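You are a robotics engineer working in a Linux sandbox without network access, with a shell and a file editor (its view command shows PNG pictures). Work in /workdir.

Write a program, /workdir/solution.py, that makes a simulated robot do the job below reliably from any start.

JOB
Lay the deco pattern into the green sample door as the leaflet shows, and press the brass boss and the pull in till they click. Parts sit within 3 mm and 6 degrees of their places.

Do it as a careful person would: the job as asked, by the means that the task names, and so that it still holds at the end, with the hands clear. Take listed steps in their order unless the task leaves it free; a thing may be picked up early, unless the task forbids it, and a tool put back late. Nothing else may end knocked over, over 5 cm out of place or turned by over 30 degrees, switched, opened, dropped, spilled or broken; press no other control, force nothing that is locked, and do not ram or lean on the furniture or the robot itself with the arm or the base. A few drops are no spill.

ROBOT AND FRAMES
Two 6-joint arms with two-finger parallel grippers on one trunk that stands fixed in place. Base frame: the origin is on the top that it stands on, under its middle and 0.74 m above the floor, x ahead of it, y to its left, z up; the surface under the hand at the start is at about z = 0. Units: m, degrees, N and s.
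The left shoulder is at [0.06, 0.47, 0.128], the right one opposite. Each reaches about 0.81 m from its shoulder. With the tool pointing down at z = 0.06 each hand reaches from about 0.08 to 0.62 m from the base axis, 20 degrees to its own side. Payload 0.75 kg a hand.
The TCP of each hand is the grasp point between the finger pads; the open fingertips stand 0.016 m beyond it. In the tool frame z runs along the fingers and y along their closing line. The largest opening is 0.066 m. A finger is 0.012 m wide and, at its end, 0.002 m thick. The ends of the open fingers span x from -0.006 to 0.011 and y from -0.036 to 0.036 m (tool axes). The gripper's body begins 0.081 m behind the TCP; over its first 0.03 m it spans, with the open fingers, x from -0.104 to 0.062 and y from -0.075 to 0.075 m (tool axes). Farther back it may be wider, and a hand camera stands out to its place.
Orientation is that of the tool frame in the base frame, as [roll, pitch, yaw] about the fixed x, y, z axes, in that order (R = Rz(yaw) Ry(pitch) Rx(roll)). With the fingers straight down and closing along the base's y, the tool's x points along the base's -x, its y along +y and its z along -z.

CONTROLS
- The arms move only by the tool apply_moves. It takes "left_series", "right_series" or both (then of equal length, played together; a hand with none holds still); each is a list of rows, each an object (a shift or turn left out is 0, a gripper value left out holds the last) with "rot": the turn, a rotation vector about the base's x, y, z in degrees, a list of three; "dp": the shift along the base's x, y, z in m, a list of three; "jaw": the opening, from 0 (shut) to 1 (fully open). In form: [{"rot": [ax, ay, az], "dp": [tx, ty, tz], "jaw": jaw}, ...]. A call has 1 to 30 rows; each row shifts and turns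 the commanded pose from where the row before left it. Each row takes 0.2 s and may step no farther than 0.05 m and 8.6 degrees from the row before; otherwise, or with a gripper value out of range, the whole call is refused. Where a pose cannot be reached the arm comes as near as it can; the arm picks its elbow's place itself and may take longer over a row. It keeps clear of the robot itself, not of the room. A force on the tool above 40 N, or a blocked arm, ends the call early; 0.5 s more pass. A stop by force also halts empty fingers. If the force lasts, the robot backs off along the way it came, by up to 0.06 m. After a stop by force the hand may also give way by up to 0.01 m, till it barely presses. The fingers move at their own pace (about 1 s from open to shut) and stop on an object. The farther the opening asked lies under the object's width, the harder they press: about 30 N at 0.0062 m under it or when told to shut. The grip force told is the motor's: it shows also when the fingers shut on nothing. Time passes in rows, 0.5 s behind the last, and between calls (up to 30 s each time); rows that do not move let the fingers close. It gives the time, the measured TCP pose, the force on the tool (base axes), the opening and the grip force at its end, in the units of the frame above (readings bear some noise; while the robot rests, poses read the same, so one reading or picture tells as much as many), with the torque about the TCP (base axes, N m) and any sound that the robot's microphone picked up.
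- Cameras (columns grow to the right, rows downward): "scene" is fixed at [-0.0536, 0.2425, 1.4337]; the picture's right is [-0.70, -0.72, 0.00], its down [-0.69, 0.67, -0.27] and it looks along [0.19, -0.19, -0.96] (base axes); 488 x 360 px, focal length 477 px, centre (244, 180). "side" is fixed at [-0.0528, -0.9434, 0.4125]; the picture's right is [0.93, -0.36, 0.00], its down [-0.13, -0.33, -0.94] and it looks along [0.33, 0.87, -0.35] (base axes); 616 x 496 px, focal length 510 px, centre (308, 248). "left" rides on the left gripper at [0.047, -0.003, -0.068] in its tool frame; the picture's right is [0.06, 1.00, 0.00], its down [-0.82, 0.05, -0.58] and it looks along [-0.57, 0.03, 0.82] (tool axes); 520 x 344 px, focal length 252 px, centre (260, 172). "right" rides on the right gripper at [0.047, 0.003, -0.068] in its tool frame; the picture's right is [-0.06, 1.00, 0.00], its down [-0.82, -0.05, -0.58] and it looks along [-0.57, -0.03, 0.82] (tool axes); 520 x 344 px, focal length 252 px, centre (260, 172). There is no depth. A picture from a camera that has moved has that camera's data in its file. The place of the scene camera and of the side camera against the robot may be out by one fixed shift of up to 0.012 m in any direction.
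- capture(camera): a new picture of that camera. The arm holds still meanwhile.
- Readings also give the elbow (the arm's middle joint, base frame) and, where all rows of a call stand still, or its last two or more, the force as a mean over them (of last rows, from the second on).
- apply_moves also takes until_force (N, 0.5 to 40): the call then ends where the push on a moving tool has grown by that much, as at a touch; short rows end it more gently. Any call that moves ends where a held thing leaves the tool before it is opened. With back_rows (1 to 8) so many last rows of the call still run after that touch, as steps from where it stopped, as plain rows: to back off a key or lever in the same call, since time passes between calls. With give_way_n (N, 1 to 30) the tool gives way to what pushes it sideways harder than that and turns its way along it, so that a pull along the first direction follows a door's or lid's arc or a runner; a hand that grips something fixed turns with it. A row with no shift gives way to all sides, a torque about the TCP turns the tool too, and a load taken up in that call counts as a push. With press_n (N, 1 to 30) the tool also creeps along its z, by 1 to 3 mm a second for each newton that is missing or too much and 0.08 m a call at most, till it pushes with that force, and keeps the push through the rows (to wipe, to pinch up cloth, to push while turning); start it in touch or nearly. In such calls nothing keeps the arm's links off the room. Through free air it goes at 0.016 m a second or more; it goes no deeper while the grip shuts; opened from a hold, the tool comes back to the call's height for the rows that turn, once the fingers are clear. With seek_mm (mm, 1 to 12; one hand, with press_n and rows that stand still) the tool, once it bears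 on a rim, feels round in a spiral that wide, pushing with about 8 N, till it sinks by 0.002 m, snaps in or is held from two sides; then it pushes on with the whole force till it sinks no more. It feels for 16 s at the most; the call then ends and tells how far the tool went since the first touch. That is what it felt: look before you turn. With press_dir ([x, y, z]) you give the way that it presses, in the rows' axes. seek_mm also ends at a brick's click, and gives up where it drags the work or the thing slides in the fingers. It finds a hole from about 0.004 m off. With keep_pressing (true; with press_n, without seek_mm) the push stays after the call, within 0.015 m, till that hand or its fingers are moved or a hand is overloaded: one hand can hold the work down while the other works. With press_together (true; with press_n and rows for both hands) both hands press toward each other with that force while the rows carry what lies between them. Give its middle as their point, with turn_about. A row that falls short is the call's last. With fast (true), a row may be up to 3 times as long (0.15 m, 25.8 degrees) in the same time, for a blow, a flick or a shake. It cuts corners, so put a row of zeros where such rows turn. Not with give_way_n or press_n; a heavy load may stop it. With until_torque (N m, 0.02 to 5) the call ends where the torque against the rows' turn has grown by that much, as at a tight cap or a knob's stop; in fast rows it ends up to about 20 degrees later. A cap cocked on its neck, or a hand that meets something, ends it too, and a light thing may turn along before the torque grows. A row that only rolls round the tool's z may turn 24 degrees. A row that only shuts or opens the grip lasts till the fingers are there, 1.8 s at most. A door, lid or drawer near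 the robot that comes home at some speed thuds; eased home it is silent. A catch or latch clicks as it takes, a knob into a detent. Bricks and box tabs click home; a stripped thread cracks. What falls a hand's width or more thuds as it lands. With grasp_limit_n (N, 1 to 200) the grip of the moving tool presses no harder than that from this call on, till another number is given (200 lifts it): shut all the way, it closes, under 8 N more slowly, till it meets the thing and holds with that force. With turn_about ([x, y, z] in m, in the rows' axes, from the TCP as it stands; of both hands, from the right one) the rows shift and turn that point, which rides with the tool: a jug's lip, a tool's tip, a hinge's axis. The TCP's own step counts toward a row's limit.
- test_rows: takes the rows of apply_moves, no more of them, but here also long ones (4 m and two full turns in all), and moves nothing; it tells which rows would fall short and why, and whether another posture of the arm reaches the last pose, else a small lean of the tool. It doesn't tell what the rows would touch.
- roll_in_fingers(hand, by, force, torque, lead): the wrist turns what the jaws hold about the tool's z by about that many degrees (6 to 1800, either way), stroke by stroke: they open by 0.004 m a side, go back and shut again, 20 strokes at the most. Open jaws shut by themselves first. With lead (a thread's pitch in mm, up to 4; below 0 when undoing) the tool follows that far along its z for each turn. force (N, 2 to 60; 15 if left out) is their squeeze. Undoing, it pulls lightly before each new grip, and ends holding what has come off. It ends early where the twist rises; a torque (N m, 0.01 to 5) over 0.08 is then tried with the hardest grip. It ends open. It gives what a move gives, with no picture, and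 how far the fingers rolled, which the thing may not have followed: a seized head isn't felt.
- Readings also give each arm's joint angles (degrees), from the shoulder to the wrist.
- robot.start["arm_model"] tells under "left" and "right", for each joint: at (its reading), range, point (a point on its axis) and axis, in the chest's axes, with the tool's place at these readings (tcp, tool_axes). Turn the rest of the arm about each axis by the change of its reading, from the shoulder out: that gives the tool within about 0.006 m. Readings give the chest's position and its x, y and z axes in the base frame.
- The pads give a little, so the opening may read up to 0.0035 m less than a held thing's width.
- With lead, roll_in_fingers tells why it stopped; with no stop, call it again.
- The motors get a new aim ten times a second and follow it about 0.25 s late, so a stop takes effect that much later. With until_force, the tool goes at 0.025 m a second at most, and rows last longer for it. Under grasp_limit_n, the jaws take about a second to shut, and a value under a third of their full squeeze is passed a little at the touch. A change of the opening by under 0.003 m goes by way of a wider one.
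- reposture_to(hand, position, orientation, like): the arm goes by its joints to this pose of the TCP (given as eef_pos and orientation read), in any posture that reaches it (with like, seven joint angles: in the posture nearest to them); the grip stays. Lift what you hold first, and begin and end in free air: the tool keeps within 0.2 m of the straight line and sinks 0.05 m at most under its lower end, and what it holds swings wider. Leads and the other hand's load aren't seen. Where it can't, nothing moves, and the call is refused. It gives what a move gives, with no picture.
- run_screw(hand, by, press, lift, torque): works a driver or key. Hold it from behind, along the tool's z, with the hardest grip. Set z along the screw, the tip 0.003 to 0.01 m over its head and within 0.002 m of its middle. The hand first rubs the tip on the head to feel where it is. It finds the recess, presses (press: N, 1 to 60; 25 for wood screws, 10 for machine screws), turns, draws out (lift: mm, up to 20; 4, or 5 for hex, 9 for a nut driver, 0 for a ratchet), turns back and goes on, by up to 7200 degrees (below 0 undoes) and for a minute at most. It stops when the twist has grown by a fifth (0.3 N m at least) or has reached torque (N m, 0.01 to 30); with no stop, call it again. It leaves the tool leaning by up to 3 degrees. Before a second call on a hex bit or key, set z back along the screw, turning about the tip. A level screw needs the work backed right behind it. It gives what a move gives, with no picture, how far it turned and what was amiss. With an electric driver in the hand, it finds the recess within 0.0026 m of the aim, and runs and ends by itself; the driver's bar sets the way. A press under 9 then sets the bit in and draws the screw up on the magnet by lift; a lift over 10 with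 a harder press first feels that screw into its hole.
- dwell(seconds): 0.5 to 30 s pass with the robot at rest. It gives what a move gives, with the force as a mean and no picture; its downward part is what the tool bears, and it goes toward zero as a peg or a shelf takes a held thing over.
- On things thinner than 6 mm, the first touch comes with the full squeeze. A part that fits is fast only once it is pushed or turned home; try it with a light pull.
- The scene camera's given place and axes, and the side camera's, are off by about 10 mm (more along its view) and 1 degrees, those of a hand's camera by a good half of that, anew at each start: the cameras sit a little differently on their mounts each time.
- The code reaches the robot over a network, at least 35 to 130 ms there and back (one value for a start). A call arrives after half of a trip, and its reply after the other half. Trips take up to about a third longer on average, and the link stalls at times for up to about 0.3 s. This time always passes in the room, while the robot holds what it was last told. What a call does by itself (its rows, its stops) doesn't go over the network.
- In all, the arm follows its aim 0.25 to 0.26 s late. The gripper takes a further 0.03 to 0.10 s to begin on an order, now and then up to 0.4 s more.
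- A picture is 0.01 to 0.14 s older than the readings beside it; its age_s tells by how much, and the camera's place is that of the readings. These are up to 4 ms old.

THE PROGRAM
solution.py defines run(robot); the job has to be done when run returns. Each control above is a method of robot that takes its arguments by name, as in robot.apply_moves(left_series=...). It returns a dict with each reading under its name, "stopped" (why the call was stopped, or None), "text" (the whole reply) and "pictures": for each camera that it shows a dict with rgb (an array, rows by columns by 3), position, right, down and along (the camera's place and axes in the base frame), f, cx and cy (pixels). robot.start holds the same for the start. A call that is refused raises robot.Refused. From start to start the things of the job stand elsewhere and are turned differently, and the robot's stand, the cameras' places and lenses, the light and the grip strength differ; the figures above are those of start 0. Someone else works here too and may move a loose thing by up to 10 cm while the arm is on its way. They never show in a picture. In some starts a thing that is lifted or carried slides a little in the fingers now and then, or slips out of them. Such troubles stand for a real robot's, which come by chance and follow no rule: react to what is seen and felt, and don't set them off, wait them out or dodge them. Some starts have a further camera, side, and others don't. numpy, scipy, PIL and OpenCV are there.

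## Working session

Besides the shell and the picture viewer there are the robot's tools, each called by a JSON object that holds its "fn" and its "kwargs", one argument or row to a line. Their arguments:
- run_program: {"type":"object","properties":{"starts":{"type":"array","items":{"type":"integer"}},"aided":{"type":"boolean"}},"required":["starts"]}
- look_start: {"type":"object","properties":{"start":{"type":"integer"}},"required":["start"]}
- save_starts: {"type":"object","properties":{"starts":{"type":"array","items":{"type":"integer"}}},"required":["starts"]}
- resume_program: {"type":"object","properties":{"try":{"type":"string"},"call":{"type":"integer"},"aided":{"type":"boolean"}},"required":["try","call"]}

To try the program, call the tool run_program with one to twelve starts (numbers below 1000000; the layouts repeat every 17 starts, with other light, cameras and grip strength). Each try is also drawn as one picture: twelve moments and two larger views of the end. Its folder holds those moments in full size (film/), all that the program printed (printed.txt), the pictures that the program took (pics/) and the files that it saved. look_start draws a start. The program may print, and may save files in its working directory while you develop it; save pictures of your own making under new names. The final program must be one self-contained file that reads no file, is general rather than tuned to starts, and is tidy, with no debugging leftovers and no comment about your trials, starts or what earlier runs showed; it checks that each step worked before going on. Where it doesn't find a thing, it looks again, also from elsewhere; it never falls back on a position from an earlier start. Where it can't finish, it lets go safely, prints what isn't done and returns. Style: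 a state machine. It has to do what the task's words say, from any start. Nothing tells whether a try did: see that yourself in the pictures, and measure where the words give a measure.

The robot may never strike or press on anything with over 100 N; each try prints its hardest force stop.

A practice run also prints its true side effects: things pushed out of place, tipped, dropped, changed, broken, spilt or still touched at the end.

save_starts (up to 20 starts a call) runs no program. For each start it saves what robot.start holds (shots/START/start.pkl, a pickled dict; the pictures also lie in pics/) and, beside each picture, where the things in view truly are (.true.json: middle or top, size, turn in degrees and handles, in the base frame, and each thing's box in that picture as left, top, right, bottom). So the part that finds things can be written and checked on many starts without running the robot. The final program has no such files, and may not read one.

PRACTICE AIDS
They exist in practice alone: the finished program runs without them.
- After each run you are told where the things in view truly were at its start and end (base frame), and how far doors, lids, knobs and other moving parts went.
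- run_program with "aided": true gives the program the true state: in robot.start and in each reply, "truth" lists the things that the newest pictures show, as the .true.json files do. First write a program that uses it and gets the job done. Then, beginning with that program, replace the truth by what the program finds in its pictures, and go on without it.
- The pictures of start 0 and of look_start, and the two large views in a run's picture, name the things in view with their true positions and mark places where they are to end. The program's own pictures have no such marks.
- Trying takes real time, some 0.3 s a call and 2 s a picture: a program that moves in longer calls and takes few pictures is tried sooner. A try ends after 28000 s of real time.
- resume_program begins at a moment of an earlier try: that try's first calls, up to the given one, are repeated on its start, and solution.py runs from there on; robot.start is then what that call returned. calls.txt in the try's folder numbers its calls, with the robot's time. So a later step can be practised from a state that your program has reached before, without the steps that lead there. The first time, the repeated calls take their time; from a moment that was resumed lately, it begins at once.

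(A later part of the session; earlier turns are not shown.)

{"fn": "run_program", "kwargs": {
  "starts": [5,7,10,16,29,30,31,32,17,20,35,36],
  "aided": true
}}

```text
start 5: the program ran to its end; ended at 905 s after 620 calls; force stops 0; side effects: none; picture: runs/013_start5/film.png
truly, at the start (base frame, m): gold half ring middle [0.19, 0.278, 0.009], turned 84.0 degrees; gold half ring middle [0.325, -0.247, 0.009], turned 121.0 degrees; long teal arc middle [0.057, -0.227, 0.009], turned 122.0 degrees; long teal arc middle [0.617, 0.303, 0.009], turned -126.0 degrees; long cream arc middle [0.332, 0.303, 0.009], turned -97.0 degrees; long cream arc middle [0.433, -0.268, 0.009], turned -97.0 degrees; short green arc middle [0.514, 0.05, 0.009], turned -120.0 degrees; short green arc middle [0.42, 0.292, 0.009], turned -88.0 degrees; short green arc middle [0.213, -0.511, 0.009], turned 18.0 degrees; short green arc middle [0.115, -0.358, 0.009], turned 178.0 degrees; orange diamond middle [0.406, 0.491, 0.009], turned -161.0 degrees; orange diamond middle [0.538, -0.5, 0.009], turned 118.0 degrees; round brass boss middle [0.119, 0.313, 0.011], turned -93.0 degrees; brass tab pull middle [0.584, -0.276, 0.015], turned -148.0 degrees; sample door middle [0.3, 0.01, 0.012], turned -90.0 degrees; leaflet middle [0.702, -0.022, 0.133], turned -87.0 degrees
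truly, at the end (base frame, m): gold half ring middle [0.299, 0.041, 0.025], turned 1.0 degrees; gold half ring middle [0.299, -0.021, 0.025], turned 179.0 degrees; long teal arc middle [0.225, 0.01, 0.025], turned 90.0 degrees; long teal arc middle [0.375, 0.01, 0.025], turned -90.0 degrees; long cream arc middle [0.299, 0.085, 0.025], turned 0.0 degrees; long cream arc middle [0.299, -0.065, 0.025], turned 180.0 degrees; short green arc middle [0.218, 0.137, 0.025], turned -135.0 degrees; short green arc middle [0.381, 0.137, 0.025], turned 135.0 degrees; short green arc middle [0.218, -0.116, 0.025], turned -45.0 degrees; short green arc middle [0.381, -0.117, 0.025], turned 45.0 degrees; orange diamond middle [0.3, 0.145, 0.025], turned 90.0 degrees; orange diamond middle [0.3, -0.125, 0.025], turned 90.0 degrees; round brass boss middle [0.3, 0.01, 0.027], turned -62.0 degrees; brass tab pull middle [0.413, -0.042, 0.031], turned -90.0 degrees
The pattern is complete.

start 7: the program ran to its end; ended at 848 s after 574 calls; force stops 0; side effects: none; picture: runs/013_start7/film.png
truly, at the start (base frame, m): gold half ring middle [0.523, 0.183, 0.009], turned -69.0 degrees; gold half ring middle [0.382, -0.529, 0.009], turned 105.0 degrees; long teal arc middle [0.223, -0.565, 0.009], turned 152.0 degrees; long teal arc middle [0.375, 0.321, 0.009], turned 2.0 degrees; long cream arc middle [0.331, 0.225, 0.009], turned -158.0 degrees; long cream arc middle [0.254, -0.404, 0.009], turned 89.0 degrees; short green arc middle [0.561, 0.319, 0.009], turned -69.0 degrees; short green arc middle [0.179, 0.275, 0.009], turned 117.0 degrees; short green arc middle [0.355, -0.336, 0.009], turned -75.0 degrees; short green arc middle [0.551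, -0.389, 0.009], turned -111.0 degrees; orange diamond middle [0.088, 0.267, 0.009], turned -77.0 degrees; orange diamond middle [0.049, -0.229, 0.009], turned -174.0 degrees; round brass boss middle [0.507, 0.06, 0.011], turned -6.0 degrees; brass tab pull middle [0.436, -0.321, 0.015], turned -86.0 degrees; sample door middle [0.3, -0.09, 0.012], turned -90.0 degrees; leaflet middle [0.683, -0.05, 0.133], turned -91.0 degrees
truly, at the end (base frame, m): gold half ring middle [0.3, -0.059, 0.025], turned 0.0 degrees; gold half ring middle [0.3, -0.121, 0.025], turned -180.0 degrees; long teal arc middle [0.375, -0.09, 0.025], turned -90.0 degrees; long teal arc middle [0.225, -0.089, 0.025], turned 90.0 degrees; long cream arc middle [0.299, -0.015, 0.025], turned 0.0 degrees; long cream arc middle [0.3, -0.165, 0.025], turned 180.0 degrees; short green arc middle [0.218, 0.037, 0.025], turned -135.0 degrees; short green arc middle [0.381, 0.037, 0.025], turned 135.0 degrees; short green arc middle [0.381, -0.217, 0.025], turned 45.0 degrees; short green arc middle [0.219, -0.217, 0.025], turned -45.0 degrees; orange diamond middle [0.299, 0.045, 0.025], turned -90.0 degrees; orange diamond middle [0.3, -0.225, 0.025], turned 90.0 degrees; round brass boss middle [0.3, -0.09, 0.027], turned -36.0 degrees; brass tab pull middle [0.414, -0.142, 0.031], turned -90.0 degrees
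The pattern is complete.

start 10: the program ran to its end; ended at 764 s after 538 calls; force stops 0; side effects: none; picture: runs/013_start10/film.png
truly, at the start (base frame, m): gold half ring middle [0.035, 0.235, 0.009], turned -14.0 degrees; gold half ring middle [0.402, -0.389, 0.009], turned 176.0 degrees; long teal arc middle [0.103, -0.209, 0.009], turned -166.0 degrees; long teal arc middle [0.285, 0.36, 0.009], turned -28.0 degrees; long cream arc middle [0.505, 0.084, 0.009], turned 33.0 degrees; long cream arc middle [0.277, -0.24, 0.009], turned -37.0 degrees; short green arc middle [0.327, 0.597, 0.009], turned 177.0 degrees; short green arc middle [0.52, 0.258, 0.009], turned -115.0 degrees; short green arc middle [0.105, -0.073, 0.009], turned -113.0 degrees; short green arc middle [0.24, -0.359, 0.009], turned 157.0 degrees; orange diamond middle [0.296, 0.48, 0.009], turned 178.0 degrees; orange diamond middle [0.513, -0.182, 0.009], turned -92.0 degrees; round brass boss middle [0.501, 0.444, 0.011], turned -30.0 degrees; brass tab pull middle [0.542, -0.018, 0.015], turned 79.0 degrees; sample door middle [0.3, 0.06, 0.012], turned -90.0 degrees
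truly, at the end (base frame, m): gold half ring middle [0.299, 0.091, 0.025], turned 1.0 degrees; gold half ring middle [0.3, 0.029, 0.025], turned 180.0 degrees; long teal arc middle [0.225, 0.059, 0.025], turned 90.0 degrees; long teal arc middle [0.375, 0.06, 0.025], turned -90.0 degrees; long cream arc middle [0.299, 0.135, 0.025], turned 0.0 degrees; long cream arc middle [0.3, -0.016, 0.025], turned 180.0 degrees; short green arc middle [0.381, 0.187, 0.025], turned 135.0 degrees; short green arc middle [0.218, 0.187, 0.025], turned -135.0 degrees; short green arc middle [0.218, -0.067, 0.025], turned -45.0 degrees; short green arc middle [0.381, -0.067, 0.025], turned 45.0 degrees; orange diamond middle [0.299, 0.195, 0.025], turned 90.0 degrees; orange diamond middle [0.299, -0.075, 0.025], turned -90.0 degrees; round brass boss middle [0.3, 0.06, 0.027], turned -90.0 degrees; brass tab pull middle [0.413, 0.008, 0.031], turned 90.0 degrees
The pattern is complete.

start 16: the program ran to its end; ended at 829 s after 549 calls; force stops 0; side effects: none; picture: runs/013_start16/film.png
truly, at the start (base frame, m): gold half ring middle [0.155, 0.187, 0.009], turned 161.0 degrees; gold half ring middle [0.513, -0.586, 0.009], turned -2.0 degrees; long teal arc middle [0.28, -0.359, 0.009], turned 37.0 degrees; long teal arc middle [0.533, 0.188, 0.009], turned -105.0 degrees; long cream arc middle [0.508, -0.111, 0.009], turned 71.0 degrees; long cream arc middle [0.534, -0.423, 0.009], turned 170.0 degrees; short green arc middle [0.396, 0.363, 0.009], turned -84.0 degrees; short green arc middle [0.329, 0.228, 0.009], turned 169.0 degrees; short green arc middle [0.364, -0.588, 0.009], turned 139.0 degrees; short green arc middle [0.591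, -0.294, 0.009], turned 73.0 degrees; orange diamond middle [0.109, 0.33, 0.009], turned -43.0 degrees; orange diamond middle [0.406, -0.45, 0.009], turned 149.0 degrees; round brass boss middle [0.465, 0.439, 0.011], turned -172.0 degrees; brass tab pull middle [0.516, -0.234, 0.015], turned 11.0 degrees
truly, at the end (base frame, m): gold half ring middle [0.3, -0.06, 0.025], turned 1.0 degrees; gold half ring middle [0.3, -0.121, 0.025], turned -179.0 degrees; long teal arc middle [0.375, -0.09, 0.025], turned -90.0 degrees; long teal arc middle [0.225, -0.089, 0.025], turned 90.0 degrees; long cream arc middle [0.301, -0.015, 0.025], turned 0.0 degrees; long cream arc middle [0.3, -0.165, 0.025], turned 180.0 degrees; short green arc middle [0.218, 0.037, 0.025], turned -135.0 degrees; short green arc middle [0.382, 0.037, 0.025], turned 135.0 degrees; short green arc middle [0.219, -0.217, 0.025], turned -45.0 degrees; short green arc middle [0.382, -0.216, 0.025], turned 45.0 degrees; orange diamond middle [0.301, 0.046, 0.025], turned -90.0 degrees; orange diamond middle [0.299, -0.225, 0.025], turned 90.0 degrees; round brass boss middle [0.3, -0.09, 0.027], turned 128.0 degrees; brass tab pull middle [0.414, -0.142, 0.031], turned 90.0 degrees
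The pattern is complete.

start 29: the program ran to its end; ended at 936 s after 607 calls; force stops 0; side effects: none; picture: runs/013_start29/film.png
truly, at the start (base frame, m): gold half ring middle [0.475, 0.29, 0.009], turned -11.0 degrees; gold half ring middle [0.227, -0.458, 0.009], turned 5.0 degrees; long teal arc middle [0.162, -0.229, 0.009], turned 141.0 degrees; long teal arc middle [0.33, 0.369, 0.009], turned 103.0 degrees; long cream arc middle [0.065, 0.213, 0.009], turned -83.0 degrees; long cream arc middle [0.475, -0.231, 0.009], turned -78.0 degrees; short green arc middle [0.5, 0.03, 0.009], turned -3.0 degrees; short green arc middle [0.156, 0.307, 0.009], turned 171.0 degrees; short green arc middle [0.376, -0.226, 0.009], turned 12.0 degrees; short green arc middle [0.253, -0.367, 0.009], turned -63.0 degrees; orange diamond middle [0.612, 0.299, 0.009], turned 76.0 degrees; orange diamond middle [0.403, -0.32, 0.009], turned 90.0 degrees; round brass boss middle [0.279, 0.234, 0.011], turned 6.0 degrees; brass tab pull middle [0.513, -0.063, 0.015], turned 77.0 degrees; sample door middle [0.3, 0.01, 0.012], turned -90.0 degrees; leaflet middle [0.682, -0.034, 0.133], turned -92.0 degrees
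truly, at the end (base frame, m): gold half ring middle [0.299, 0.041, 0.025], turned 1.0 degrees; gold half ring middle [0.3, -0.02, 0.025], turned 179.0 degrees; long teal arc middle [0.225, 0.01, 0.025], turned 91.0 degrees; long teal arc middle [0.375, 0.01, 0.025], turned -90.0 degrees; long cream arc middle [0.299, 0.086, 0.025], turned 1.0 degrees; long cream arc middle [0.3, -0.065, 0.025], turned -180.0 degrees; short green arc middle [0.218, 0.137, 0.025], turned -135.0 degrees; short green arc middle [0.381, 0.137, 0.025], turned 135.0 degrees; short green arc middle [0.381, -0.117, 0.025], turned 45.0 degrees; short green arc middle [0.219, -0.117, 0.025], turned -45.0 degrees; orange diamond middle [0.299, 0.145, 0.025], turned 90.0 degrees; orange diamond middle [0.3, -0.126, 0.025], turned 90.0 degrees; round brass boss middle [0.3, 0.01, 0.027], turned -59.0 degrees; brass tab pull middle [0.413, -0.042, 0.031], turned 90.0 degrees
The pattern is complete.

start 30: the program ran to its end; ended at 824 s after 566 calls; force stops 0; side effects: none; picture: runs/013_start30/film.png
truly, at the start (base frame, m): gold half ring middle [0.254, 0.273, 0.009], turned -81.0 degrees; gold half ring middle [0.422, -0.317, 0.009], turned -85.0 degrees; long teal arc middle [0.072, -0.265, 0.009], turned 135.0 degrees; long teal arc middle [0.44, 0.311, 0.009], turned 90.0 degrees; long cream arc middle [0.606, 0.291, 0.009], turned 123.0 degrees; long cream arc middle [0.525, -0.324, 0.009], turned 142.0 degrees; short green arc middle [0.496, 0.15, 0.009], turned 69.0 degrees; short green arc middle [0.02, 0.126, 0.009], turned -172.0 degrees; short green arc middle [0.508, -0.027, 0.009], turned -171.0 degrees; short green arc middle [0.24,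 -0.326, 0.009], turned -25.0 degrees; orange diamond middle [0.349, 0.325, 0.009], turned -17.0 degrees; orange diamond middle [0.228, -0.408, 0.009], turned 124.0 degrees; round brass boss middle [0.258, 0.373, 0.011], turned 44.0 degrees; brass tab pull middle [0.33, -0.52, 0.015], turned -66.0 degrees; sample door middle [0.3, 0.01, 0.012], turned -90.0 degrees; leaflet middle [0.698, -0.04, 0.133], turned -95.0 degrees
truly, at the end (base frame, m): gold half ring middle [0.299, 0.041, 0.025], turned 1.0 degrees; gold half ring middle [0.3, -0.021, 0.025], turned 180.0 degrees; long teal arc middle [0.225, 0.01, 0.025], turned 90.0 degrees; long teal arc middle [0.375, 0.01, 0.025], turned -90.0 degrees; long cream arc middle [0.3, 0.086, 0.025], turned 0.0 degrees; long cream arc middle [0.3, -0.065, 0.025], turned -180.0 degrees; short green arc middle [0.381, 0.137, 0.025], turned 134.0 degrees; short green arc middle [0.218, 0.137, 0.025], turned -135.0 degrees; short green arc middle [0.218, -0.116, 0.025], turned -45.0 degrees; short green arc middle [0.381, -0.117, 0.025], turned 45.0 degrees; orange diamond middle [0.3, 0.146, 0.025], turned -90.0 degrees; orange diamond middle [0.297, -0.126, 0.027], turned 90.0 degrees; round brass boss middle [0.3, 0.01, 0.027], turned 0.0 degrees; brass tab pull middle [0.413, -0.042, 0.031], turned 90.0 degrees; right-hand model door middle [0.374, -0.94, 0.042], turned -90.0 degrees
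The pattern is complete.

start 31: the program ran to its end; ended at 805 s after 556 calls; force stops 0; side effects: none; picture: runs/013_start31/film.png
truly, at the start (base frame, m): gold half ring middle [0.538, 0.397, 0.009], turned 93.0 degrees; gold half ring middle [0.537, -0.436, 0.009], turned 79.0 degrees; long teal arc middle [0.261, -0.41, 0.009], turned -75.0 degrees; long teal arc middle [0.258, 0.42, 0.009], turned -165.0 degrees; long cream arc middle [0.353, 0.311, 0.009], turned 86.0 degrees; long cream arc middle [0.375, -0.434, 0.009], turned -14.0 degrees; short green arc middle [0.239, 0.197, 0.009], turned 141.0 degrees; short green arc middle [0.524, 0.267, 0.009], turned 24.0 degrees; short green arc middle [0.509, -0.058, 0.009], turned 170.0 degrees; short green arc middle [0.393, -0.53, 0.009], turned 95.0 degrees; orange diamond middle [0.505, 0.074, 0.009], turned 119.0 degrees; orange diamond middle [0.497, -0.231, 0.009], turned -119.0 degrees; round brass boss middle [0.423, 0.19, 0.011], turned -89.0 degrees; brass tab pull middle [0.464, -0.34, 0.015], turned -84.0 degrees; right-hand model door middle [0.374, -1.04, 0.042], turned -90.0 degrees
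truly, at the end (base frame, m): gold half ring middle [0.3, -0.059, 0.025], turned -1.0 degrees; gold half ring middle [0.299, -0.121, 0.025], turned 179.0 degrees; long teal arc middle [0.374, -0.091, 0.025], turned -90.0 degrees; long teal arc middle [0.224, -0.089, 0.025], turned 90.0 degrees; long cream arc middle [0.299, -0.015, 0.025], turned 0.0 degrees; long cream arc middle [0.299, -0.166, 0.025], turned 180.0 degrees; short green arc middle [0.381, 0.037, 0.025], turned 135.0 degrees; short green arc middle [0.218, 0.037, 0.025], turned -135.0 degrees; short green arc middle [0.38, -0.218, 0.025], turned 45.0 degrees; short green arc middle [0.218, -0.217, 0.025], turned -45.0 degrees; orange diamond middle [0.299, 0.045, 0.025], turned 90.0 degrees; orange diamond middle [0.299, -0.226, 0.025], turned -90.0 degrees; round brass boss middle [0.3, -0.09, 0.027], turned -119.0 degrees; brass tab pull middle [0.413, -0.142, 0.031], turned -90.0 degrees
The pattern is complete.

start 32: the program ran to its end; ended at 846 s after 549 calls; force stops 0; side effects: none; picture: runs/013_start32/film.png
truly, at the start (base frame, m): gold half ring middle [0.518, 0.046, 0.009], turned -65.0 degrees; gold half ring middle [0.418, -0.45, 0.009], turned -76.0 degrees; long teal arc middle [0.14, -0.259, 0.009], turned -9.0 degrees; long teal arc middle [0.536, 0.341, 0.009], turned 68.0 degrees; long cream arc middle [0.349, 0.312, 0.009], turned -55.0 degrees; long cream arc middle [0.34, -0.317, 0.009], turned 89.0 degrees; short green arc middle [0.162, 0.274, 0.009], turned 48.0 degrees; short green arc middle [0.395, 0.441, 0.009], turned 131.0 degrees; short green arc middle [0.519, -0.395, 0.009], turned 119.0 degrees; short green arc middle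 [0.318, -0.495, 0.009], turned 127.0 degrees; orange diamond middle [0.221, 0.448, 0.009], turned 12.0 degrees; orange diamond middle [0.244, -0.409, 0.009], turned 111.0 degrees; round brass boss middle [0.304, 0.218, 0.011], turned -91.0 degrees; brass tab pull middle [0.443, -0.286, 0.015], turned 99.0 degrees; sample door middle [0.3, 0.01, 0.012], turned -90.0 degrees; leaflet middle [0.703, 0.063, 0.133], turned -91.0 degrees
truly, at the end (base frame, m): gold half ring middle [0.299, 0.041, 0.025], turned 1.0 degrees; gold half ring middle [0.3, -0.021, 0.025], turned -180.0 degrees; long teal arc middle [0.225, 0.009, 0.025], turned 90.0 degrees; long teal arc middle [0.374, 0.01, 0.025], turned -90.0 degrees; long cream arc middle [0.299, 0.085, 0.025], turned 0.0 degrees; long cream arc middle [0.3, -0.065, 0.025], turned -180.0 degrees; short green arc middle [0.218, 0.137, 0.025], turned -135.0 degrees; short green arc middle [0.381, 0.137, 0.025], turned 135.0 degrees; short green arc middle [0.381, -0.117, 0.025], turned 45.0 degrees; short green arc middle [0.218, -0.117, 0.025], turned -45.0 degrees; orange diamond middle [0.299, 0.145, 0.025], turned 90.0 degrees; orange diamond middle [0.299, -0.125, 0.025], turned 90.0 degrees; round brass boss middle [0.3, 0.01, 0.027], turned -122.0 degrees; brass tab pull middle [0.413, -0.042, 0.031], turned 90.0 degrees; right-hand model door middle [0.374, -0.94, 0.042], turned -90.0 degrees
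The pattern is complete.

start 17: the program ran to its end; ended at 1067 s after 764 calls; force stops 0; side effects: none; picture: runs/013_start17/film.png
truly, at the start (base frame, m): gold half ring middle [0.094, 0.189, 0.009], turned 156.0 degrees; gold half ring middle [0.485, -0.242, 0.009], turned 73.0 degrees; long teal arc middle [0.097, -0.315, 0.009], turned 176.0 degrees; long teal arc middle [0.533, 0.232, 0.009], turned 34.0 degrees; long cream arc middle [0.405, 0.355, 0.009], turned 67.0 degrees; long cream arc middle [0.536, -0.371, 0.009], turned 173.0 degrees; short green arc middle [0.298, 0.187, 0.009], turned 29.0 degrees; short green arc middle [0.201, 0.312, 0.009], turned -152.0 degrees; short green arc middle [0.293, -0.346, 0.009], turned -94.0 degrees; short green arc middle [0.214, -0.354, 0.009], turned 103.0 degrees; orange diamond middle [0.192, 0.16, 0.009], turned -175.0 degrees; orange diamond middle [0.351, -0.499, 0.009], turned -90.0 degrees; round brass boss middle [0.432, 0.072, 0.011], turned -72.0 degrees; brass tab pull middle [0.471, -0.071, 0.015], turned -1.0 degrees; sample door middle [0.25, -0.09, 0.012], turned -90.0 degrees; leaflet middle [0.652, -0.083, 0.133], turned -88.0 degrees
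truly, at the end (base frame, m): gold half ring middle [0.25, -0.059, 0.025], turned 0.0 degrees; gold half ring middle [0.25, -0.121, 0.025], turned -179.0 degrees; long teal arc middle [0.097, -0.315, 0.009], turned 176.0 degrees; long teal arc middle [0.325, -0.09, 0.025], turned -90.0 degrees; long cream arc middle [0.249, -0.014, 0.025], turned 0.0 degrees; long cream arc middle [0.25, -0.165, 0.025], turned 180.0 degrees; short green arc middle [0.168, 0.037, 0.025], turned -135.0 degrees; short green arc middle [0.331, 0.037, 0.025], turned 135.0 degrees; short green arc middle [0.169, -0.217, 0.025], turned -45.0 degrees; short green arc middle [0.331, -0.217, 0.025], turned 45.0 degrees; orange diamond middle [0.249, 0.045, 0.025], turned -90.0 degrees; orange diamond middle [0.25, -0.225, 0.025], turned -90.0 degrees; round brass boss middle [0.25, -0.09, 0.027], turned -71.0 degrees; brass tab pull middle [0.363, -0.142, 0.031], turned 90.0 degrees
Not done: long teal arc (near)

start 20: the program ran to its end; ended at 824 s after 557 calls; force stops 0; side effects: none; picture: runs/013_start20/film.png
truly, at the start (base frame, m): gold half ring middle [0.493, 0.276, 0.009], turned 180.0 degrees; gold half ring middle [0.538, -0.378, 0.009], turned 19.0 degrees; long teal arc middle [0.055, -0.175, 0.009], turned 61.0 degrees; long teal arc middle [0.374, 0.293, 0.009], turned -97.0 degrees; long cream arc middle [0.525, 0.117, 0.009], turned -76.0 degrees; long cream arc middle [0.348, -0.249, 0.009], turned -60.0 degrees; short green arc middle [0.465, 0.515, 0.009], turned 85.0 degrees; short green arc middle [0.127, 0.286, 0.009], turned 140.0 degrees; short green arc middle [0.353, -0.422, 0.009], turned 14.0 degrees; short green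 arc middle [0.478, -0.258, 0.009], turned 91.0 degrees; orange diamond middle [0.194, 0.409, 0.009], turned -50.0 degrees; orange diamond middle [0.223, -0.435, 0.009], turned -42.0 degrees; round brass boss middle [0.494, -0.014, 0.011], turned -26.0 degrees; brass tab pull middle [0.551, 0.008, 0.015], turned 9.0 degrees; right-hand model door middle [0.374, -0.94, 0.042], turned -90.0 degrees; sample door middle [0.3, 0.01, 0.012], turned -90.0 degrees
truly, at the end (base frame, m): gold half ring middle [0.3, 0.04, 0.025], turned 0.0 degrees; gold half ring middle [0.3, -0.021, 0.025], turned -180.0 degrees; long teal arc middle [0.225, 0.01, 0.025], turned 89.0 degrees; long teal arc middle [0.375, 0.01, 0.025], turned -90.0 degrees; long cream arc middle [0.299, 0.085, 0.025], turned 1.0 degrees; long cream arc middle [0.3, -0.065, 0.025], turned 180.0 degrees; short green arc middle [0.218, 0.137, 0.025], turned -135.0 degrees; short green arc middle [0.381, 0.136, 0.025], turned 135.0 degrees; short green arc middle [0.219, -0.117, 0.025], turned -45.0 degrees; short green arc middle [0.381, -0.117, 0.025], turned 45.0 degrees; orange diamond middle [0.299, 0.145, 0.025], turned -90.0 degrees; orange diamond middle [0.299, -0.125, 0.025], turned -90.0 degrees; round brass boss middle [0.3, 0.01, 0.027], turned -25.0 degrees; brass tab pull middle [0.413, -0.042, 0.031], turned 91.0 degrees
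The pattern is complete.

start 35: the program ran to its end; ended at 7860 s after 4180 calls; force stops 0; side effects: none; picture: runs/013_start35/film.png
truly, at the start (base frame, m): gold half ring middle [0.081, 0.134, 0.009], turned -156.0 degrees; gold half ring middle [0.566, -0.217, 0.009], turned 30.0 degrees; long teal arc middle [0.25, -0.288, 0.009], turned -157.0 degrees; long teal arc middle [0.445, 0.484, 0.009], turned -163.0 degrees; long cream arc middle [0.364, 0.283, 0.009], turned 93.0 degrees; long cream arc middle [0.497, -0.013, 0.009], turned -117.0 degrees; short green arc middle [0.476, 0.18, 0.009], turned -124.0 degrees; short green arc middle [0.236, 0.396, 0.009], turned -79.0 degrees; short green arc middle [0.443, -0.231, 0.009], turned 156.0 degrees; short green arc middle [0.362, -0.398, 0.009], turned 74.0 degrees; orange diamond middle [0.056, 0.246, 0.009], turned -170.0 degrees; orange diamond middle [0.515, -0.348, 0.009], turned -176.0 degrees; round brass boss middle [0.414, 0.41, 0.011], turned -180.0 degrees; brass tab pull middle [0.478, -0.166, 0.015], turned -89.0 degrees; sample door middle [0.3, 0.01, 0.012], turned -90.0 degrees; leaflet middle [0.682, 0.115, 0.133], turned -97.0 degrees
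truly, at the end (base frame, m): gold half ring middle [0.078, 0.144, 0.009], turned -157.0 degrees; gold half ring middle [0.3, -0.021, 0.025], turned -180.0 degrees; long teal arc middle [0.375, 0.009, 0.025], turned -90.0 degrees; long teal arc middle [0.445, 0.484, 0.009], turned -163.0 degrees; long cream arc middle [0.364, 0.283, 0.009], turned 93.0 degrees; long cream arc middle [0.3, -0.064, 0.025], turned 180.0 degrees; short green arc middle [0.476, 0.18, 0.009], turned -124.0 degrees; short green arc middle [0.236, 0.396, 0.009], turned -79.0 degrees; short green arc middle [0.219, -0.117, 0.025], turned -45.0 degrees; short green arc middle [0.381, -0.117, 0.025], turned 45.0 degrees; orange diamond middle [0.056, 0.246, 0.009], turned -170.0 degrees; orange diamond middle [0.299, -0.125, 0.025], turned -90.0 degrees; round brass boss middle [0.405, 0.41, 0.011], turned -179.0 degrees; brass tab pull middle [0.413, -0.042, 0.031], turned -90.0 degrees
Not done: round brass boss (middle), gold half ring (left), long teal arc (near), long cream arc (left), short green arc (far left), short green arc (near left), orange diamond (left)

start 36: the program ran to its end; ended at 870 s after 573 calls; force stops 0; side effects: none; picture: runs/013_start36/film.png
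truly, at the start (base frame, m): gold half ring middle [0.518, 0.349, 0.009], turned 70.0 degrees; gold half ring middle [0.466, -0.472, 0.009], turned -90.0 degrees; long teal arc middle [0.551, -0.383, 0.009], turned 2.0 degrees; long teal arc middle [0.219, 0.464, 0.009], turned -114.0 degrees; long cream arc middle [0.311, 0.359, 0.009], turned 4.0 degrees; long cream arc middle [0.455, -0.215, 0.009], turned -39.0 degrees; short green arc middle [0.355, 0.22, 0.009], turned 111.0 degrees; short green arc middle [0.089, 0.28, 0.009], turned 118.0 degrees; short green arc middle [0.065, -0.314, 0.009], turned -9.0 degrees; short green arc middle [0.2, -0.331, 0.009], turned -178.0 degrees; orange diamond middle [0.01, 0.145, 0.009], turned -58.0 degrees; orange diamond middle [0.283, -0.401, 0.009], turned 141.0 degrees; round brass boss middle [0.458, -0.013, 0.011], turned 69.0 degrees; brass tab pull middle [0.337, -0.32, 0.015], turned 71.0 degrees; sample door middle [0.25, -0.04, 0.012], turned -90.0 degrees; leaflet middle [0.646, -0.096, 0.133], turned -87.0 degrees
truly, at the end (base frame, m): gold half ring middle [0.25, -0.009, 0.025], turned 0.0 degrees; gold half ring middle [0.249, -0.071, 0.025], turned 179.0 degrees; long teal arc middle [0.175, -0.041, 0.025], turned 90.0 degrees; long teal arc middle [0.324, -0.039, 0.025], turned -90.0 degrees; long cream arc middle [0.249, 0.036, 0.025], turned 1.0 degrees; long cream arc middle [0.25, -0.115, 0.025], turned 180.0 degrees; short green arc middle [0.331, 0.087, 0.025], turned 135.0 degrees; short green arc middle [0.168, 0.087, 0.025], turned -135.0 degrees; short green arc middle [0.331, -0.167, 0.025], turned 45.0 degrees; short green arc middle [0.168, -0.166, 0.025], turned -45.0 degrees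; orange diamond middle [0.25, 0.096, 0.025], turned 90.0 degrees; orange diamond middle [0.249, -0.175, 0.025], turned 90.0 degrees; round brass boss middle [0.25, -0.04, 0.027], turned 69.0 degrees; brass tab pull middle [0.363, -0.092, 0.031], turned 90.0 degrees
The pattern is complete.
```

```bash
cd /workdir; python summ2.py 013_start5 013_start7 013_start30 013_start17 | cut -c1-230; grep -h "^  door\|^  loose" runs/013_start17/notes.txt | cut -c1-900 | head -4
```

```text
##### runs/013_start17 [finish] call 762 t=1061 cpu=557
[survey@51]
@125 l brass c2.3 (432,71,13,tilt0,0.08) : q77 q87 q74 q73 q72 ST31.4 ...L<snap> IN
@151 r half c2.0 (486,-242,9,tilt0,0.4) : q81 q77 q81 q83 q83 ST17.5 ....L IN
@181 l half c2.5 (95,187,9,tilt0,0.45) : q82 q77 q82 q79 q81 ST17.8 ....L IN
@211 r teal c1.4 (97,-315,8,tilt0,0.58) : ??
@216 r teal c1.7 (97,-315,8,tilt0,0.58) : ??
@218 r teal c2.0 (97,-315,8,tilt0,0.58) : ??
@220 l teal c3.3 (533,233,9,tilt0,0.32) : q82 q79 q82 q78 q77 q78 q79 ST20.8 ...L IN
@249 r teal c1.6 (97,-315,8,tilt0,0.58) : ??
@254 r teal c2.2 (97,-315,8,tilt0,0.58) : ??
@256 r teal c2.6 (97,-315,8,tilt0,0.58) : ??
@258 r teal c2.7 (97,-315,8,tilt0,0.58) : ??
@260 r teal c3.0 (97,-315,8,tilt0,0.58) : ??
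@262 r teal c3.3 (97,-315,8,tilt0,0.58) : ??
@264 r teal c3.5 (97,-315,8,tilt0,0.58) : ??[survey@266][survey@340][survey@416]
@492 r cream c1.3 (539,-372,9,tilt0,0.43) : q86 q84 q86 q83 q81 ST20.8 ...L IN
@519 l cream c1.5 (407,355,9,tilt0,0.36) : q79 q78 q81 q78 q76 ST20.8 ....L IN
@548 r green c1.3 (295,-347,9,tilt0,0.37) : q84 q76 q83 q85 q84 ST19.1 ....L IN
@578 r green c1.3 (215,-354,8,tilt0,0.4) : q81 q76 q82 q82 q82 ST19.1 ...L IN
@603 l green c1.4 (299,185,9,tilt0,0.28) : q76 q71 q78 q80 q79 ST19.5 ....L IN
@632 l green c1.3 (201,315,8,tilt0,0.42) : q79 q72 q78 q78 q75 ST19.1 ...L IN
@657 l orange c1.3 (193,159,8,tilt0,0.21) : q83 q83 q83 q83 q81 ST26.4 ....LWL IN
@686 r orange c1.3 (354,-501,8,tilt0,0.24) : q90 q90 q89 q90 q89 ST26.4 ....L IN
@715 r tab c0.6 (472,-71,14,tilt0,0.06) : q79 q64 q79 q79 q78 q78 ST3.6 ....<snap>L IN IN IN
##### runs/013_start30 [finish] call 564 t=818 cpu=150
[survey@51]
@125 l brass c1.5 (262,370,13,tilt0,0.11) : q82 q89 q07  p44TRUTH[([.233,.441,.011],0)]KNOWN[(239,440,13,tilt0,.15)]
@141 l brass c1.5 (239,440,13,tilt0,0.15) : q78 q85 q74 q77 q74 ST31.4 ...<snap>L IN
@166 l half c1.3 (262,273,9,tilt0,0.5) : q82 q85 q80 q84 q86 ST17.4 ....L IN
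@193 r half c1.3 (427,-318,9,tilt0,0.42) : q83 q86 q79 q83 q83 ST17.4 ...L IN
@220 r teal c1.3 (77,-266,9,tilt0,0.57) : q89 q87 q90 q89 q89 ST20.6 ...LWL IN
@247 l teal c2.4 (444,309,9,tilt0,0.47) : q88 q84 q89 q88 q88 ST20.6 ...LWL IN
@277 r cream c1.3 (531,-326,9,tilt0,0.43) : q87 q86 q88 q85 q84 ST20.8 ....L IN
@306 l cream c2.4 (611,290,9,tilt0,0.39) : q87 q85 q87 q85 q82 q84 q84 q87 q89 q87 q84 ST21.0 ...L IN
@345 l green c1.3 (500,149,9,tilt0,0.14) : q82 q76 q84 q85 q84 ST19.4 ...L IN
@370 r green c1.3 (246,-327,9,tilt0,0.4) : q79 q75 q79 q77 q80 ST19.4 ...L IN
@397 l green c1.9 (27,124,9,tilt0,0.3) : q80 q76 q83 q83 q82 ST19.5 ....L IN
@426 r green c3.3 (512,-26,9,tilt0,0.29) : q77 q75 q75 q79 q78 ST19.4 ....LWL IN
@457 l orange c1.3 (356,323,8,tilt0,0.37) : q89 q87 q88 q89 q89 ST26.4 ....L IN
@486 r orange c1.3 (232,-410,8,tilt0,0.23) : ??
@490 r orange c1.4 (232,-410,8,tilt0,0.23) : q83 q80 q80 q84 q84 ST26.4 .....L IN
@519 r tab c0.9 (336,-522,14,tilt0,0.11) : q87 q74 q86 q83 q80 ST3.5 .....<snap>L IN IN
##### runs/013_start5 [finish] call 618 t=898 cpu=168
[survey@51]
@125 l brass c1.4 (117,311,13,tilt0,0.14) : q82 q87 q80 q78 q78 ST31.4 .....<snap>L IN
@154 r half c1.7 (324,-250,9,tilt0,0.45) : q80 q79 q76 q78 q78 ST17.8 .....L IN
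@186 l half c2.0 (189,275,9,tilt0,0.61) : q82 q81 q81 q80 q81 ST17.5 ...L IN
@213 r teal c1.3 (56,-227,9,tilt0,0.58) : q86 q76 q86 q84 q83 ST21.1 ..LWL IN
@241 l teal c3.9 (620,300,9,tilt0,0.37) : q91 q94 q83 q84 q84 q84 q86 q85 q85 q86 q86 q85 q86  p94TRUTH[([.617,.303,.009],0)]KNOWN[(617,301,9,tilt0,.78)]
@280 l teal c6.0 (617,301,9,tilt0,0.78) : q86 q84 q87 q90 q87 q90 q89 q87 q89 q90 q89 q88 ST21.5 ....L IN
@321 l cream c1.3 (332,301,9,tilt0,0.52) : q85 q86 q87 q82 q82 ST20.8 ...L IN
@346 r cream c1.3 (433,-270,9,tilt0,0.42) : q83 q81 q85 q82 q81 ST21.1  |359:r 10 (right): the held thing left the tool; |  p127TRUTH[([.429,-.271,.061],2),([.353,-.25,.009],0)]KNOWN[(353,-250,10,tilt179,.49)]
@372 r cream c12.9 (353,-250,10,tilt179,0.49) TURN: q84 q81 q89 
@376 r cream c1.3 (353,-251,9,tilt0,5.0) : q83 q81 q85 q81 q80 ST21.1 ...L IN
@401 l green c1.6 (419,289,9,tilt0,0.38) : q81 q81 q81 q79 q80 ST19.5 ...L IN
@428 r green c1.5 (213,-513,9,tilt0,0.37) : ??
@432 r green c1.7 (213,-513,9,tilt0,0.37) : ??
@434 r green c2.2 (213,-513,9,tilt0,0.37) : q83 q80 q83 q80 q81 ST19.8 ...L IN
@459 r green c4.5 (515,46,9,tilt0,0.16) : q76 q78 q75 q78 q77 ST19.8 ....LWL IN
@488 r green c7.5 (116,-359,9,tilt0,0.39) : q77 q84 q78 q76 q76 ST19.8 ....LWLWL IN
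@521 l orange c1.3 (407,488,8,tilt0,0.23) : q91 q89 q88 q91 q92 ST26.7 ....L IN
@550 r orange c1.3 (535,-501,8,tilt0,0.16) : q85 q85 q82 q79 q80 ST26.4 ....L IN
@579 r tab c0.8 (579,-279,14,tilt0,0.1) : q72 q58 q74 q69 q69 q67 ST3.6 ....<snap>L IN
##### runs/013_start7 [finish] call 572 t=842 cpu=148
[survey@51]
@125 l brass c2.6 (503,60,13,tilt0,0.07) : q77 q85 q72 q78 q77 ST31.5 ....L<snap>WL IN
@154 r half c1.4 (376,-529,9,tilt0,0.48) : q85 q80 q82 q85 q83 ST17.5 ...L IN
@182 l half c3.1 (515,186,9,tilt0,0.34) : q84 q83 q81 q81 q81 q83 ST17.8  |197:r 24 (left): the held thing left the tool; t|  p67TRUTH[([.522,.183,.062],1),([.308,.135,.01],2)]KNOWN[(304,135,9,tilt0,.75)]
@210 l half c3.1 (304,135,9,tilt0,0.75) : q86 q83 q82 q81 q82 ST17.8 ....LWL IN
@240 r teal c1.2 (216,-565,9,tilt0,0.56) : q86 q80 q86 q84 q84 ST21.0 ...LWL IN
@270 l teal c4.2 (372,324,9,tilt0,0.5) : q87 q84 q87 q85 q85 ST22.0 .....LWL IN
@304 l cream c1.7 (328,226,9,tilt0,0.54) : q80 q82 q81 q80 q81 ST21.0 ....L IN
@331 r cream c1.8 (250,-403,9,tilt0,0.41) : q85 q83 q87 q83 q85 ST21.0 ....L IN
@361 r green c1.4 (351,-337,9,tilt0,0.35) : q83 q79 q79 q80 q79 ST19.6 .....L IN
@390 r green c1.3 (543,-390,9,tilt0,0.19) : q80 q74 q82 q79 q80 ST19.6 ....L IN
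@417 l green c1.3 (556,320,9,tilt0,0.44) : q73 q67 q75 q76 q77 ST19.6 .....L IN
@448 l green c1.5 (174,274,9,tilt0,0.37) : q82 q79 q78 q79 q79 ST19.6 .....L IN
@477 r orange c1.2 (46,-223,8,tilt0,0.26) : q85 q82 q87 q90 q90 ST26.6 ...L IN
@504 l orange c1.3 (82,265,8,tilt0,0.35) : q85 q84 q82 q79 q83 ST26.6 ...L IN
@531 r tab c0.4 (430,-323,14,tilt0,0.15) : q87 q75 q85 q85 q85 ST3.8 ...<snap>L IN IN
  door [250.38 -90.89] -0.06991797755941555 leaflet (array([558.38, -84.89]), 2) [7, 7] [array([ 0.  ,  0.  ,  0.06, -2.6 ,  0.95,  0.  ]), array([ 0.  ,  0.  , -0.06,  2.59, -0.95,  0.  ])]
  loose [('teal', 97, -315, 8, 'tilt 0', 0.58), ('half', 95, 187, 9, 'tilt 0', 0.45), ('green', 202, 311, 9, 'tilt 0', 0.32), ('green', 295, -347, 9, 'tilt 0', 0.37), ('green', 216, -354, 9, 'tilt 0', 0.42), ('green', 299, 185, 9, 'tilt 0', 0.29), ('orange', 354, -500, 8, 'tilt 0', 0.24), ('cream', 407, 355, 9, 'tilt 0', 0.37), ('orange', 194, 159, 8, 'tilt 0', 0.2), ('cream', 538, -372, 9, 'tilt 0', 0.4), ('half', 486, -242, 9, 'tilt 0', 0.4), ('teal', 533, 233, 9, 'tilt 0', 0.32), ('brass', 432, 71, 13, 'tilt 0', 0.08), ('tab', 472, -71, 14, 'tilt 0', 0.07)]
  door [250.38 -90.89] -0.06991797755941555 leaflet (array([558.38, -84.89]), 2) [7, 7] [array([ 0.  ,  0.  ,  0.06, -2.6 ,  0.95,  0.  ]), array([ 0.  ,  0.  , -0.06,  2.59, -0.95,  0.  ])]
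  loose [('green', 295, -347, 9, 'tilt 0', 0.37), ('green', 201, 311, 9, 'tilt 0', 0.34), ('green', 216, -354, 9, 'tilt 0', 0.43), ('cream', 406, 354, 9, 'tilt 0', 0.38), ('orange', 193, 158, 8, 'tilt 0', 0.22), ('green', 299, 186, 9, 'tilt 0', 0.3), ('orange', 354, -501, 8, 'tilt 0', 0.25), ('cream', 538, -372, 9, 'tilt 0', 0.42), ('tab', 472, -71, 14, 'tilt 0', 0.07)]
```

```bash
cd /workdir && grep -v "^   ?" runs/013_start35/notes.txt | head -40 | cut -c1-330
```

```text
[find_door] call 0 t=0 cpu=1
[calibrate] call 5 t=10 cpu=1
[survey] call 51 t=85 cpu=10
  door [294.83   6.64] -0.13976675872980893 leaflet (array([586.83, 124.64]), -8) [6, 6] [array([0.  , 0.  , 0.43, 2.34, 1.07, 0.  ]), array([ 0.  ,  0.  , -0.43, -2.38, -1.04,  0.  ])]
  loose [('teal', 244, -290, 9, 'tilt 0', 0.57), ('half', 76, 128, 9, 'tilt 0', 0.45), ('green', 355, -403, 9, 'tilt 0', 0.33), ('teal', 440, 486, 9, 'tilt 0', 0.48), ('cream', 490, -21, 9, 'tilt 0', 0.34), ('cream', 361, 277, 9, 'tilt 0', 0.37), ('orange', 49, 238, 8, 'tilt 0', 0.23), ('green', 233, 395, 9, 'tilt 0', 0.4), ('gr
[choose] call 125 t=158 cpu=47
===== left round brass boss -> round brass boss (middle) cost 1.4 at (410, 411, 13, 'tilt 0', 0.07) lean 0 sway 0  polar [-1.1   0.52  0.11  0.57]
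[approach] call 125 t=158 cpu=48
  p40 loose q 0.73 n 145 tool-aim [  0.2  -0.4   0.    0.4  -1.  -83.7] (402, 414, 15, 'tilt 0') (array([414., 410.,  11.]), -180.0, 0)
  p40 loose q 0.81 n 65 tool-aim [  -0.  -179.2   -0.3    6.3   -1.4  117.5] (402, 413, 5, 'tilt 179')
[grasp] call 129 t=192 cpu=49
  p41 loose q 0.72 n 145 tool-aim [ -0.2  -0.4  -0.3  -1.   -0.8 -26.4] (400, 414, 18, 'tilt 0')
  p42 loose q 0.72 n 145 tool-aim [-0.   0.2  0.2 -0.3 -1.2 -5.3] (400, 414, 19, 'tilt 0')
  p43 loose q 0.72 n 144 tool-aim [-0.1  0.1  0.1 -0.8  0.   0.4] (399, 414, 19, 'tilt 0')
  shut False 53.2
[look_around] call 138 t=202 cpu=49
>> Looking for the round brass boss.
  p46 TRUTH [([0.414, 0.41, 0.011], 0)] KNOWN [(403, 414, 13, 'tilt 0', 0.13)]
[choose] call 147 t=228 cpu=71
===== left round brass boss -> round brass boss (middle) cost 1.4 at (403, 414, 13, 'tilt 0', 0.13) lean 0 sway 0  polar [-1.1   0.52  0.11  0.57]
[approach] call 147 t=228 cpu=72
  p47 loose q 0.69 n 147 tool-aim [ -1.4   0.4  -0.    9.4   2.  -84.4] (404, 413, 15, 'tilt 0') (array([414., 410.,  11.]), -180.0, 0)
  p47 loose q 0.78 n 67 tool-aim [ 89.9 155.9   4.    0.1   5.2 118.1] (404, 413, 5, 'tilt 179')
[grasp] call 151 t=240 cpu=73
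  p48 loose q 0.73 n 144 tool-aim [ -0.5  -0.8  -0.1  -2.2   0.9 -31.3] (402, 414, 18, 'tilt 0')
  p49 loose q 0.72 n 145 tool-aim [ 0.1 -0.1 -0.3 -1.1 -1.1 -3.3] (402, 414, 19, 'tilt 0')
  p50 loose q 0.72 n 145 tool-aim [-0.2 -0.4 -0.1 -0.7 -0.9  0.2] (402, 414, 19, 'tilt 1')
  shut False 53.2
[look_around] call 160 t=250 cpu=73
>> Looking for the round brass boss.
  p53 TRUTH [([0.414, 0.41, 0.011], 0)] KNOWN [(401, 413, 6, 'tilt 180', 0.19)]
[choose] call 169 t=279 cpu=98
===== left round brass boss -> round brass boss (middle) cost 12.4 at (401, 413, 6, 'tilt 180', 0.19) lean -10 sway 0 TURN polar [-0.1   0.38  0.1   0.62]
[approach] call 169 t=279 cpu=102
  p54 loose q 0.85 n 48 tool-aim [ -0.3   1.6   0.3   6.9   2.6 -85. ] (404, 413, 4, 'tilt 178') (array([414., 410.,  11.]), -180.0, 0)
  p54 loose q 0.85 n 48 tool-aim [ -0.4   1.7   0.3   6.7   2.5 -85. ] (404, 413, 4, 'tilt 178') (array([414., 410.,  11.]), -180.0, 0)
  p54 loose q 0.82 n 116 tool-aim [  87.3 -155.    16.4  -12.5   12.3  120.9] (403, 413, 15, 'tilt 2')
[choose] call 173 t=296 cpu=104
===== left round brass boss -> round brass boss (middle) cost 1.4 at (404, 413, 13, 'tilt 0', 5.0) lean 0 sway 0  polar [-1.1   0.52  0.11  0.57]
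[approach] call 173 t=296 cpu=104
```

```bash
cd /workdir && for d in runs/013_*; do echo $d $(stat -c %y $d/log.pkl | cut -c12-19) $(ls $d/pics/*.png | wc -l) $(grep '^\[' $d/notes.txt | tail -1); done; ls runs/013_start35 runs/013_start35/pics | head -20; grep "^   ?" runs/013_start17/notes.txt | cut -c1-150 | sed -n '1,24p'
```

```text
runs/013_start10 18:25:11 183 [finish] call 536 t=758 cpu=128
runs/013_start16 18:25:38 186 [finish] call 547 t=824 cpu=124
runs/013_start17 18:37:14 248 [finish] call 762 t=1061 cpu=557
runs/013_start20 18:25:40 186 [finish] call 555 t=817 cpu=122
runs/013_start29 18:27:41 206 [finish] call 605 t=929 cpu=158
runs/013_start30 18:25:58 195 [finish] call 564 t=818 cpu=150
runs/013_start31 18:25:12 191 [finish] call 554 t=798 cpu=127
runs/013_start32 18:25:19 183 [finish] call 547 t=839 cpu=130
runs/013_start35 23:07:36 1298 [finish] call 4178 t=7853 cpu=9196
runs/013_start36 18:27:53 193 [finish] call 571 t=864 cpu=150
runs/013_start5 18:28:26 216 [finish] call 618 t=898 cpu=168
runs/013_start7 18:26:52 197 [finish] call 572 t=842 cpu=148
runs/013_start35:
calls.txt
film
film.png
log.pkl
notes.txt
pics
printed.txt
snaps.pkl
solution.py

runs/013_start35/pics:
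000_left.json
000_left.png
000_right.json
000_right.png
000_scene.json
000_scene.png
000_side.json
000_side.png
   ? 215 right hand would fall short: r (row 20: the arm would meet the robot's body; short by 0.028 m and 0.0 degrees; no clear posture reaches the l
   ? 216 right hand would fall short: r (row 20: the arm would meet the robot's body; short by 0.028 m and 0.0 degrees; no clear posture reaches the l
   ? 217 right hand would fall short: r (row 18: the arm would meet the robot's body; short by 0.022 m and 0.0 degrees; no clear posture reaches the l
   ? 218 right hand would fall short: r (row 18: the arm would meet the robot's body; short by 0.022 m and 0.0 degrees; no clear posture reaches the l
   ? 219 right hand would fall short: r (row 22: the arm would meet the robot's body; short by 0.026 m and 0.0 degrees; no clear posture reaches the l
   ? 220 right hand would fall short: r (row 22: the arm would meet the robot's body; short by 0.026 m and 0.0 degrees; no clear posture reaches the l
   ? 253 right hand would fall short: r (row 17: the arm would meet the robot's body; short by 0.04 m and 0.0 degrees; no clear posture reaches the la
   ? 254 right hand would fall short: r (row 17: the arm would meet the robot's body; short by 0.04 m and 0.0 degrees; no clear posture reaches the la
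   ? 255 right hand would fall short: r (row 17: the arm would meet the robot's body; short by 0.033 m and 0.0 degrees; no clear posture reaches the l
   ? 256 right hand would fall short: r (row 17: the arm would meet the robot's body; short by 0.033 m and 0.0 degrees; no clear posture reaches the l
   ? 257 right hand would fall short: r (row 17: the arm would meet the robot's body; short by 0.016 m and 0.0 degrees; no clear posture reaches the l
   ? 258 right hand would fall short: r (row 17: the arm would meet the robot's body; short by 0.016 m and 0.0 degrees; no clear posture reaches the l
   ? 259 right hand would fall short: r (row 17: the arm would meet the robot's body; short by 0.024 m and 0.0 degrees; no clear posture reaches the l
   ? 260 right hand would fall short: r (row 17: the arm would meet the robot's body; short by 0.024 m and 0.0 degrees; no clear posture reaches the l
   ? 261 right hand would fall short: r (row 17: the arm would meet the robot's body; short by 0.007 m and 0.0 degrees; no clear posture reaches the l
   ? 262 right hand would fall short: r (row 17: the arm would meet the robot's body; short by 0.007 m and 0.0 degrees; no clear posture reaches the l
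   ? 263 right hand would fall short: r (row 17: the arm would meet the robot's body; short by 0.022 m and 0.0 degrees; no clear posture reaches the l
   ? 264 right hand would fall short: r (row 17: the arm would meet the robot's body; short by 0.022 m and 0.0 degrees; no clear posture reaches the l
   ? 265 right hand would fall short: r (row 17: the arm would meet the robot's body; short by 0.045 m and 0.0 degrees; no clear posture reaches the l
   ? 266 right hand would fall short: r (row 17: the arm would meet the robot's body; short by 0.045 m and 0.0 degrees; no clear posture reaches the l
```

{"fn": "save_starts", "kwargs": {
  "starts": [35,30,17,100,101,102,103,104,105,106,107,108,109,110,111,112,113,114,115,116]
}}

```text
shots/35: start.pkl, pics/000_scene.true.json, pics/000_right.true.json, pics/000_left.true.json, pics/000_side.true.json
shots/30: start.pkl, pics/000_scene.true.json, pics/000_right.true.json, pics/000_left.true.json, pics/000_side.true.json
shots/17: start.pkl, pics/000_scene.true.json, pics/000_right.true.json, pics/000_left.true.json, pics/000_side.true.json
shots/100: start.pkl, pics/000_scene.true.json, pics/000_right.true.json, pics/000_left.true.json, pics/000_side.true.json
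shots/101: start.pkl, pics/000_scene.true.json, pics/000_right.true.json, pics/000_left.true.json, pics/000_side.true.json
shots/102: start.pkl, pics/000_scene.true.json, pics/000_right.true.json, pics/000_left.true.json, pics/000_side.true.json
shots/103: start.pkl, pics/000_scene.true.json, pics/000_right.true.json, pics/000_left.true.json, pics/000_side.true.json
shots/104: start.pkl, pics/000_scene.true.json, pics/000_right.true.json, pics/000_left.true.json, pics/000_side.true.json
shots/105: start.pkl, pics/000_scene.true.json, pics/000_right.true.json, pics/000_left.true.json, pics/000_side.true.json
shots/106: start.pkl, pics/000_scene.true.json, pics/000_right.true.json, pics/000_left.true.json, pics/000_side.true.json
shots/107: start.pkl, pics/000_scene.true.json, pics/000_right.true.json, pics/000_left.true.json, pics/000_side.true.json
shots/108: start.pkl, pics/000_scene.true.json, pics/000_right.true.json, pics/000_left.true.json, pics/000_side.true.json
shots/109: start.pkl, pics/000_scene.true.json, pics/000_right.true.json, pics/000_left.true.json, pics/000_side.true.json
shots/110: start.pkl, pics/000_scene.true.json, pics/000_right.true.json, pics/000_left.true.json, pics/000_side.true.json
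shots/111: start.pkl, pics/000_scene.true.json, pics/000_right.true.json, pics/000_left.true.json, pics/000_side.true.json
shots/112: start.pkl, pics/000_scene.true.json, pics/000_right.true.json, pics/000_left.true.json, pics/000_side.true.json
shots/113: start.pkl, pics/000_scene.true.json, pics/000_right.true.json, pics/000_left.true.json, pics/000_side.true.json
shots/114: start.pkl, pics/000_scene.true.json, pics/000_right.true.json, pics/000_left.true.json, pics/000_side.true.json
shots/115: start.pkl, pics/000_scene.true.json, pics/000_right.true.json, pics/000_left.true.json, pics/000_side.true.json
shots/116: start.pkl, pics/000_scene.true.json, pics/000_right.true.json, pics/000_left.true.json, pics/000_side.true.json
```

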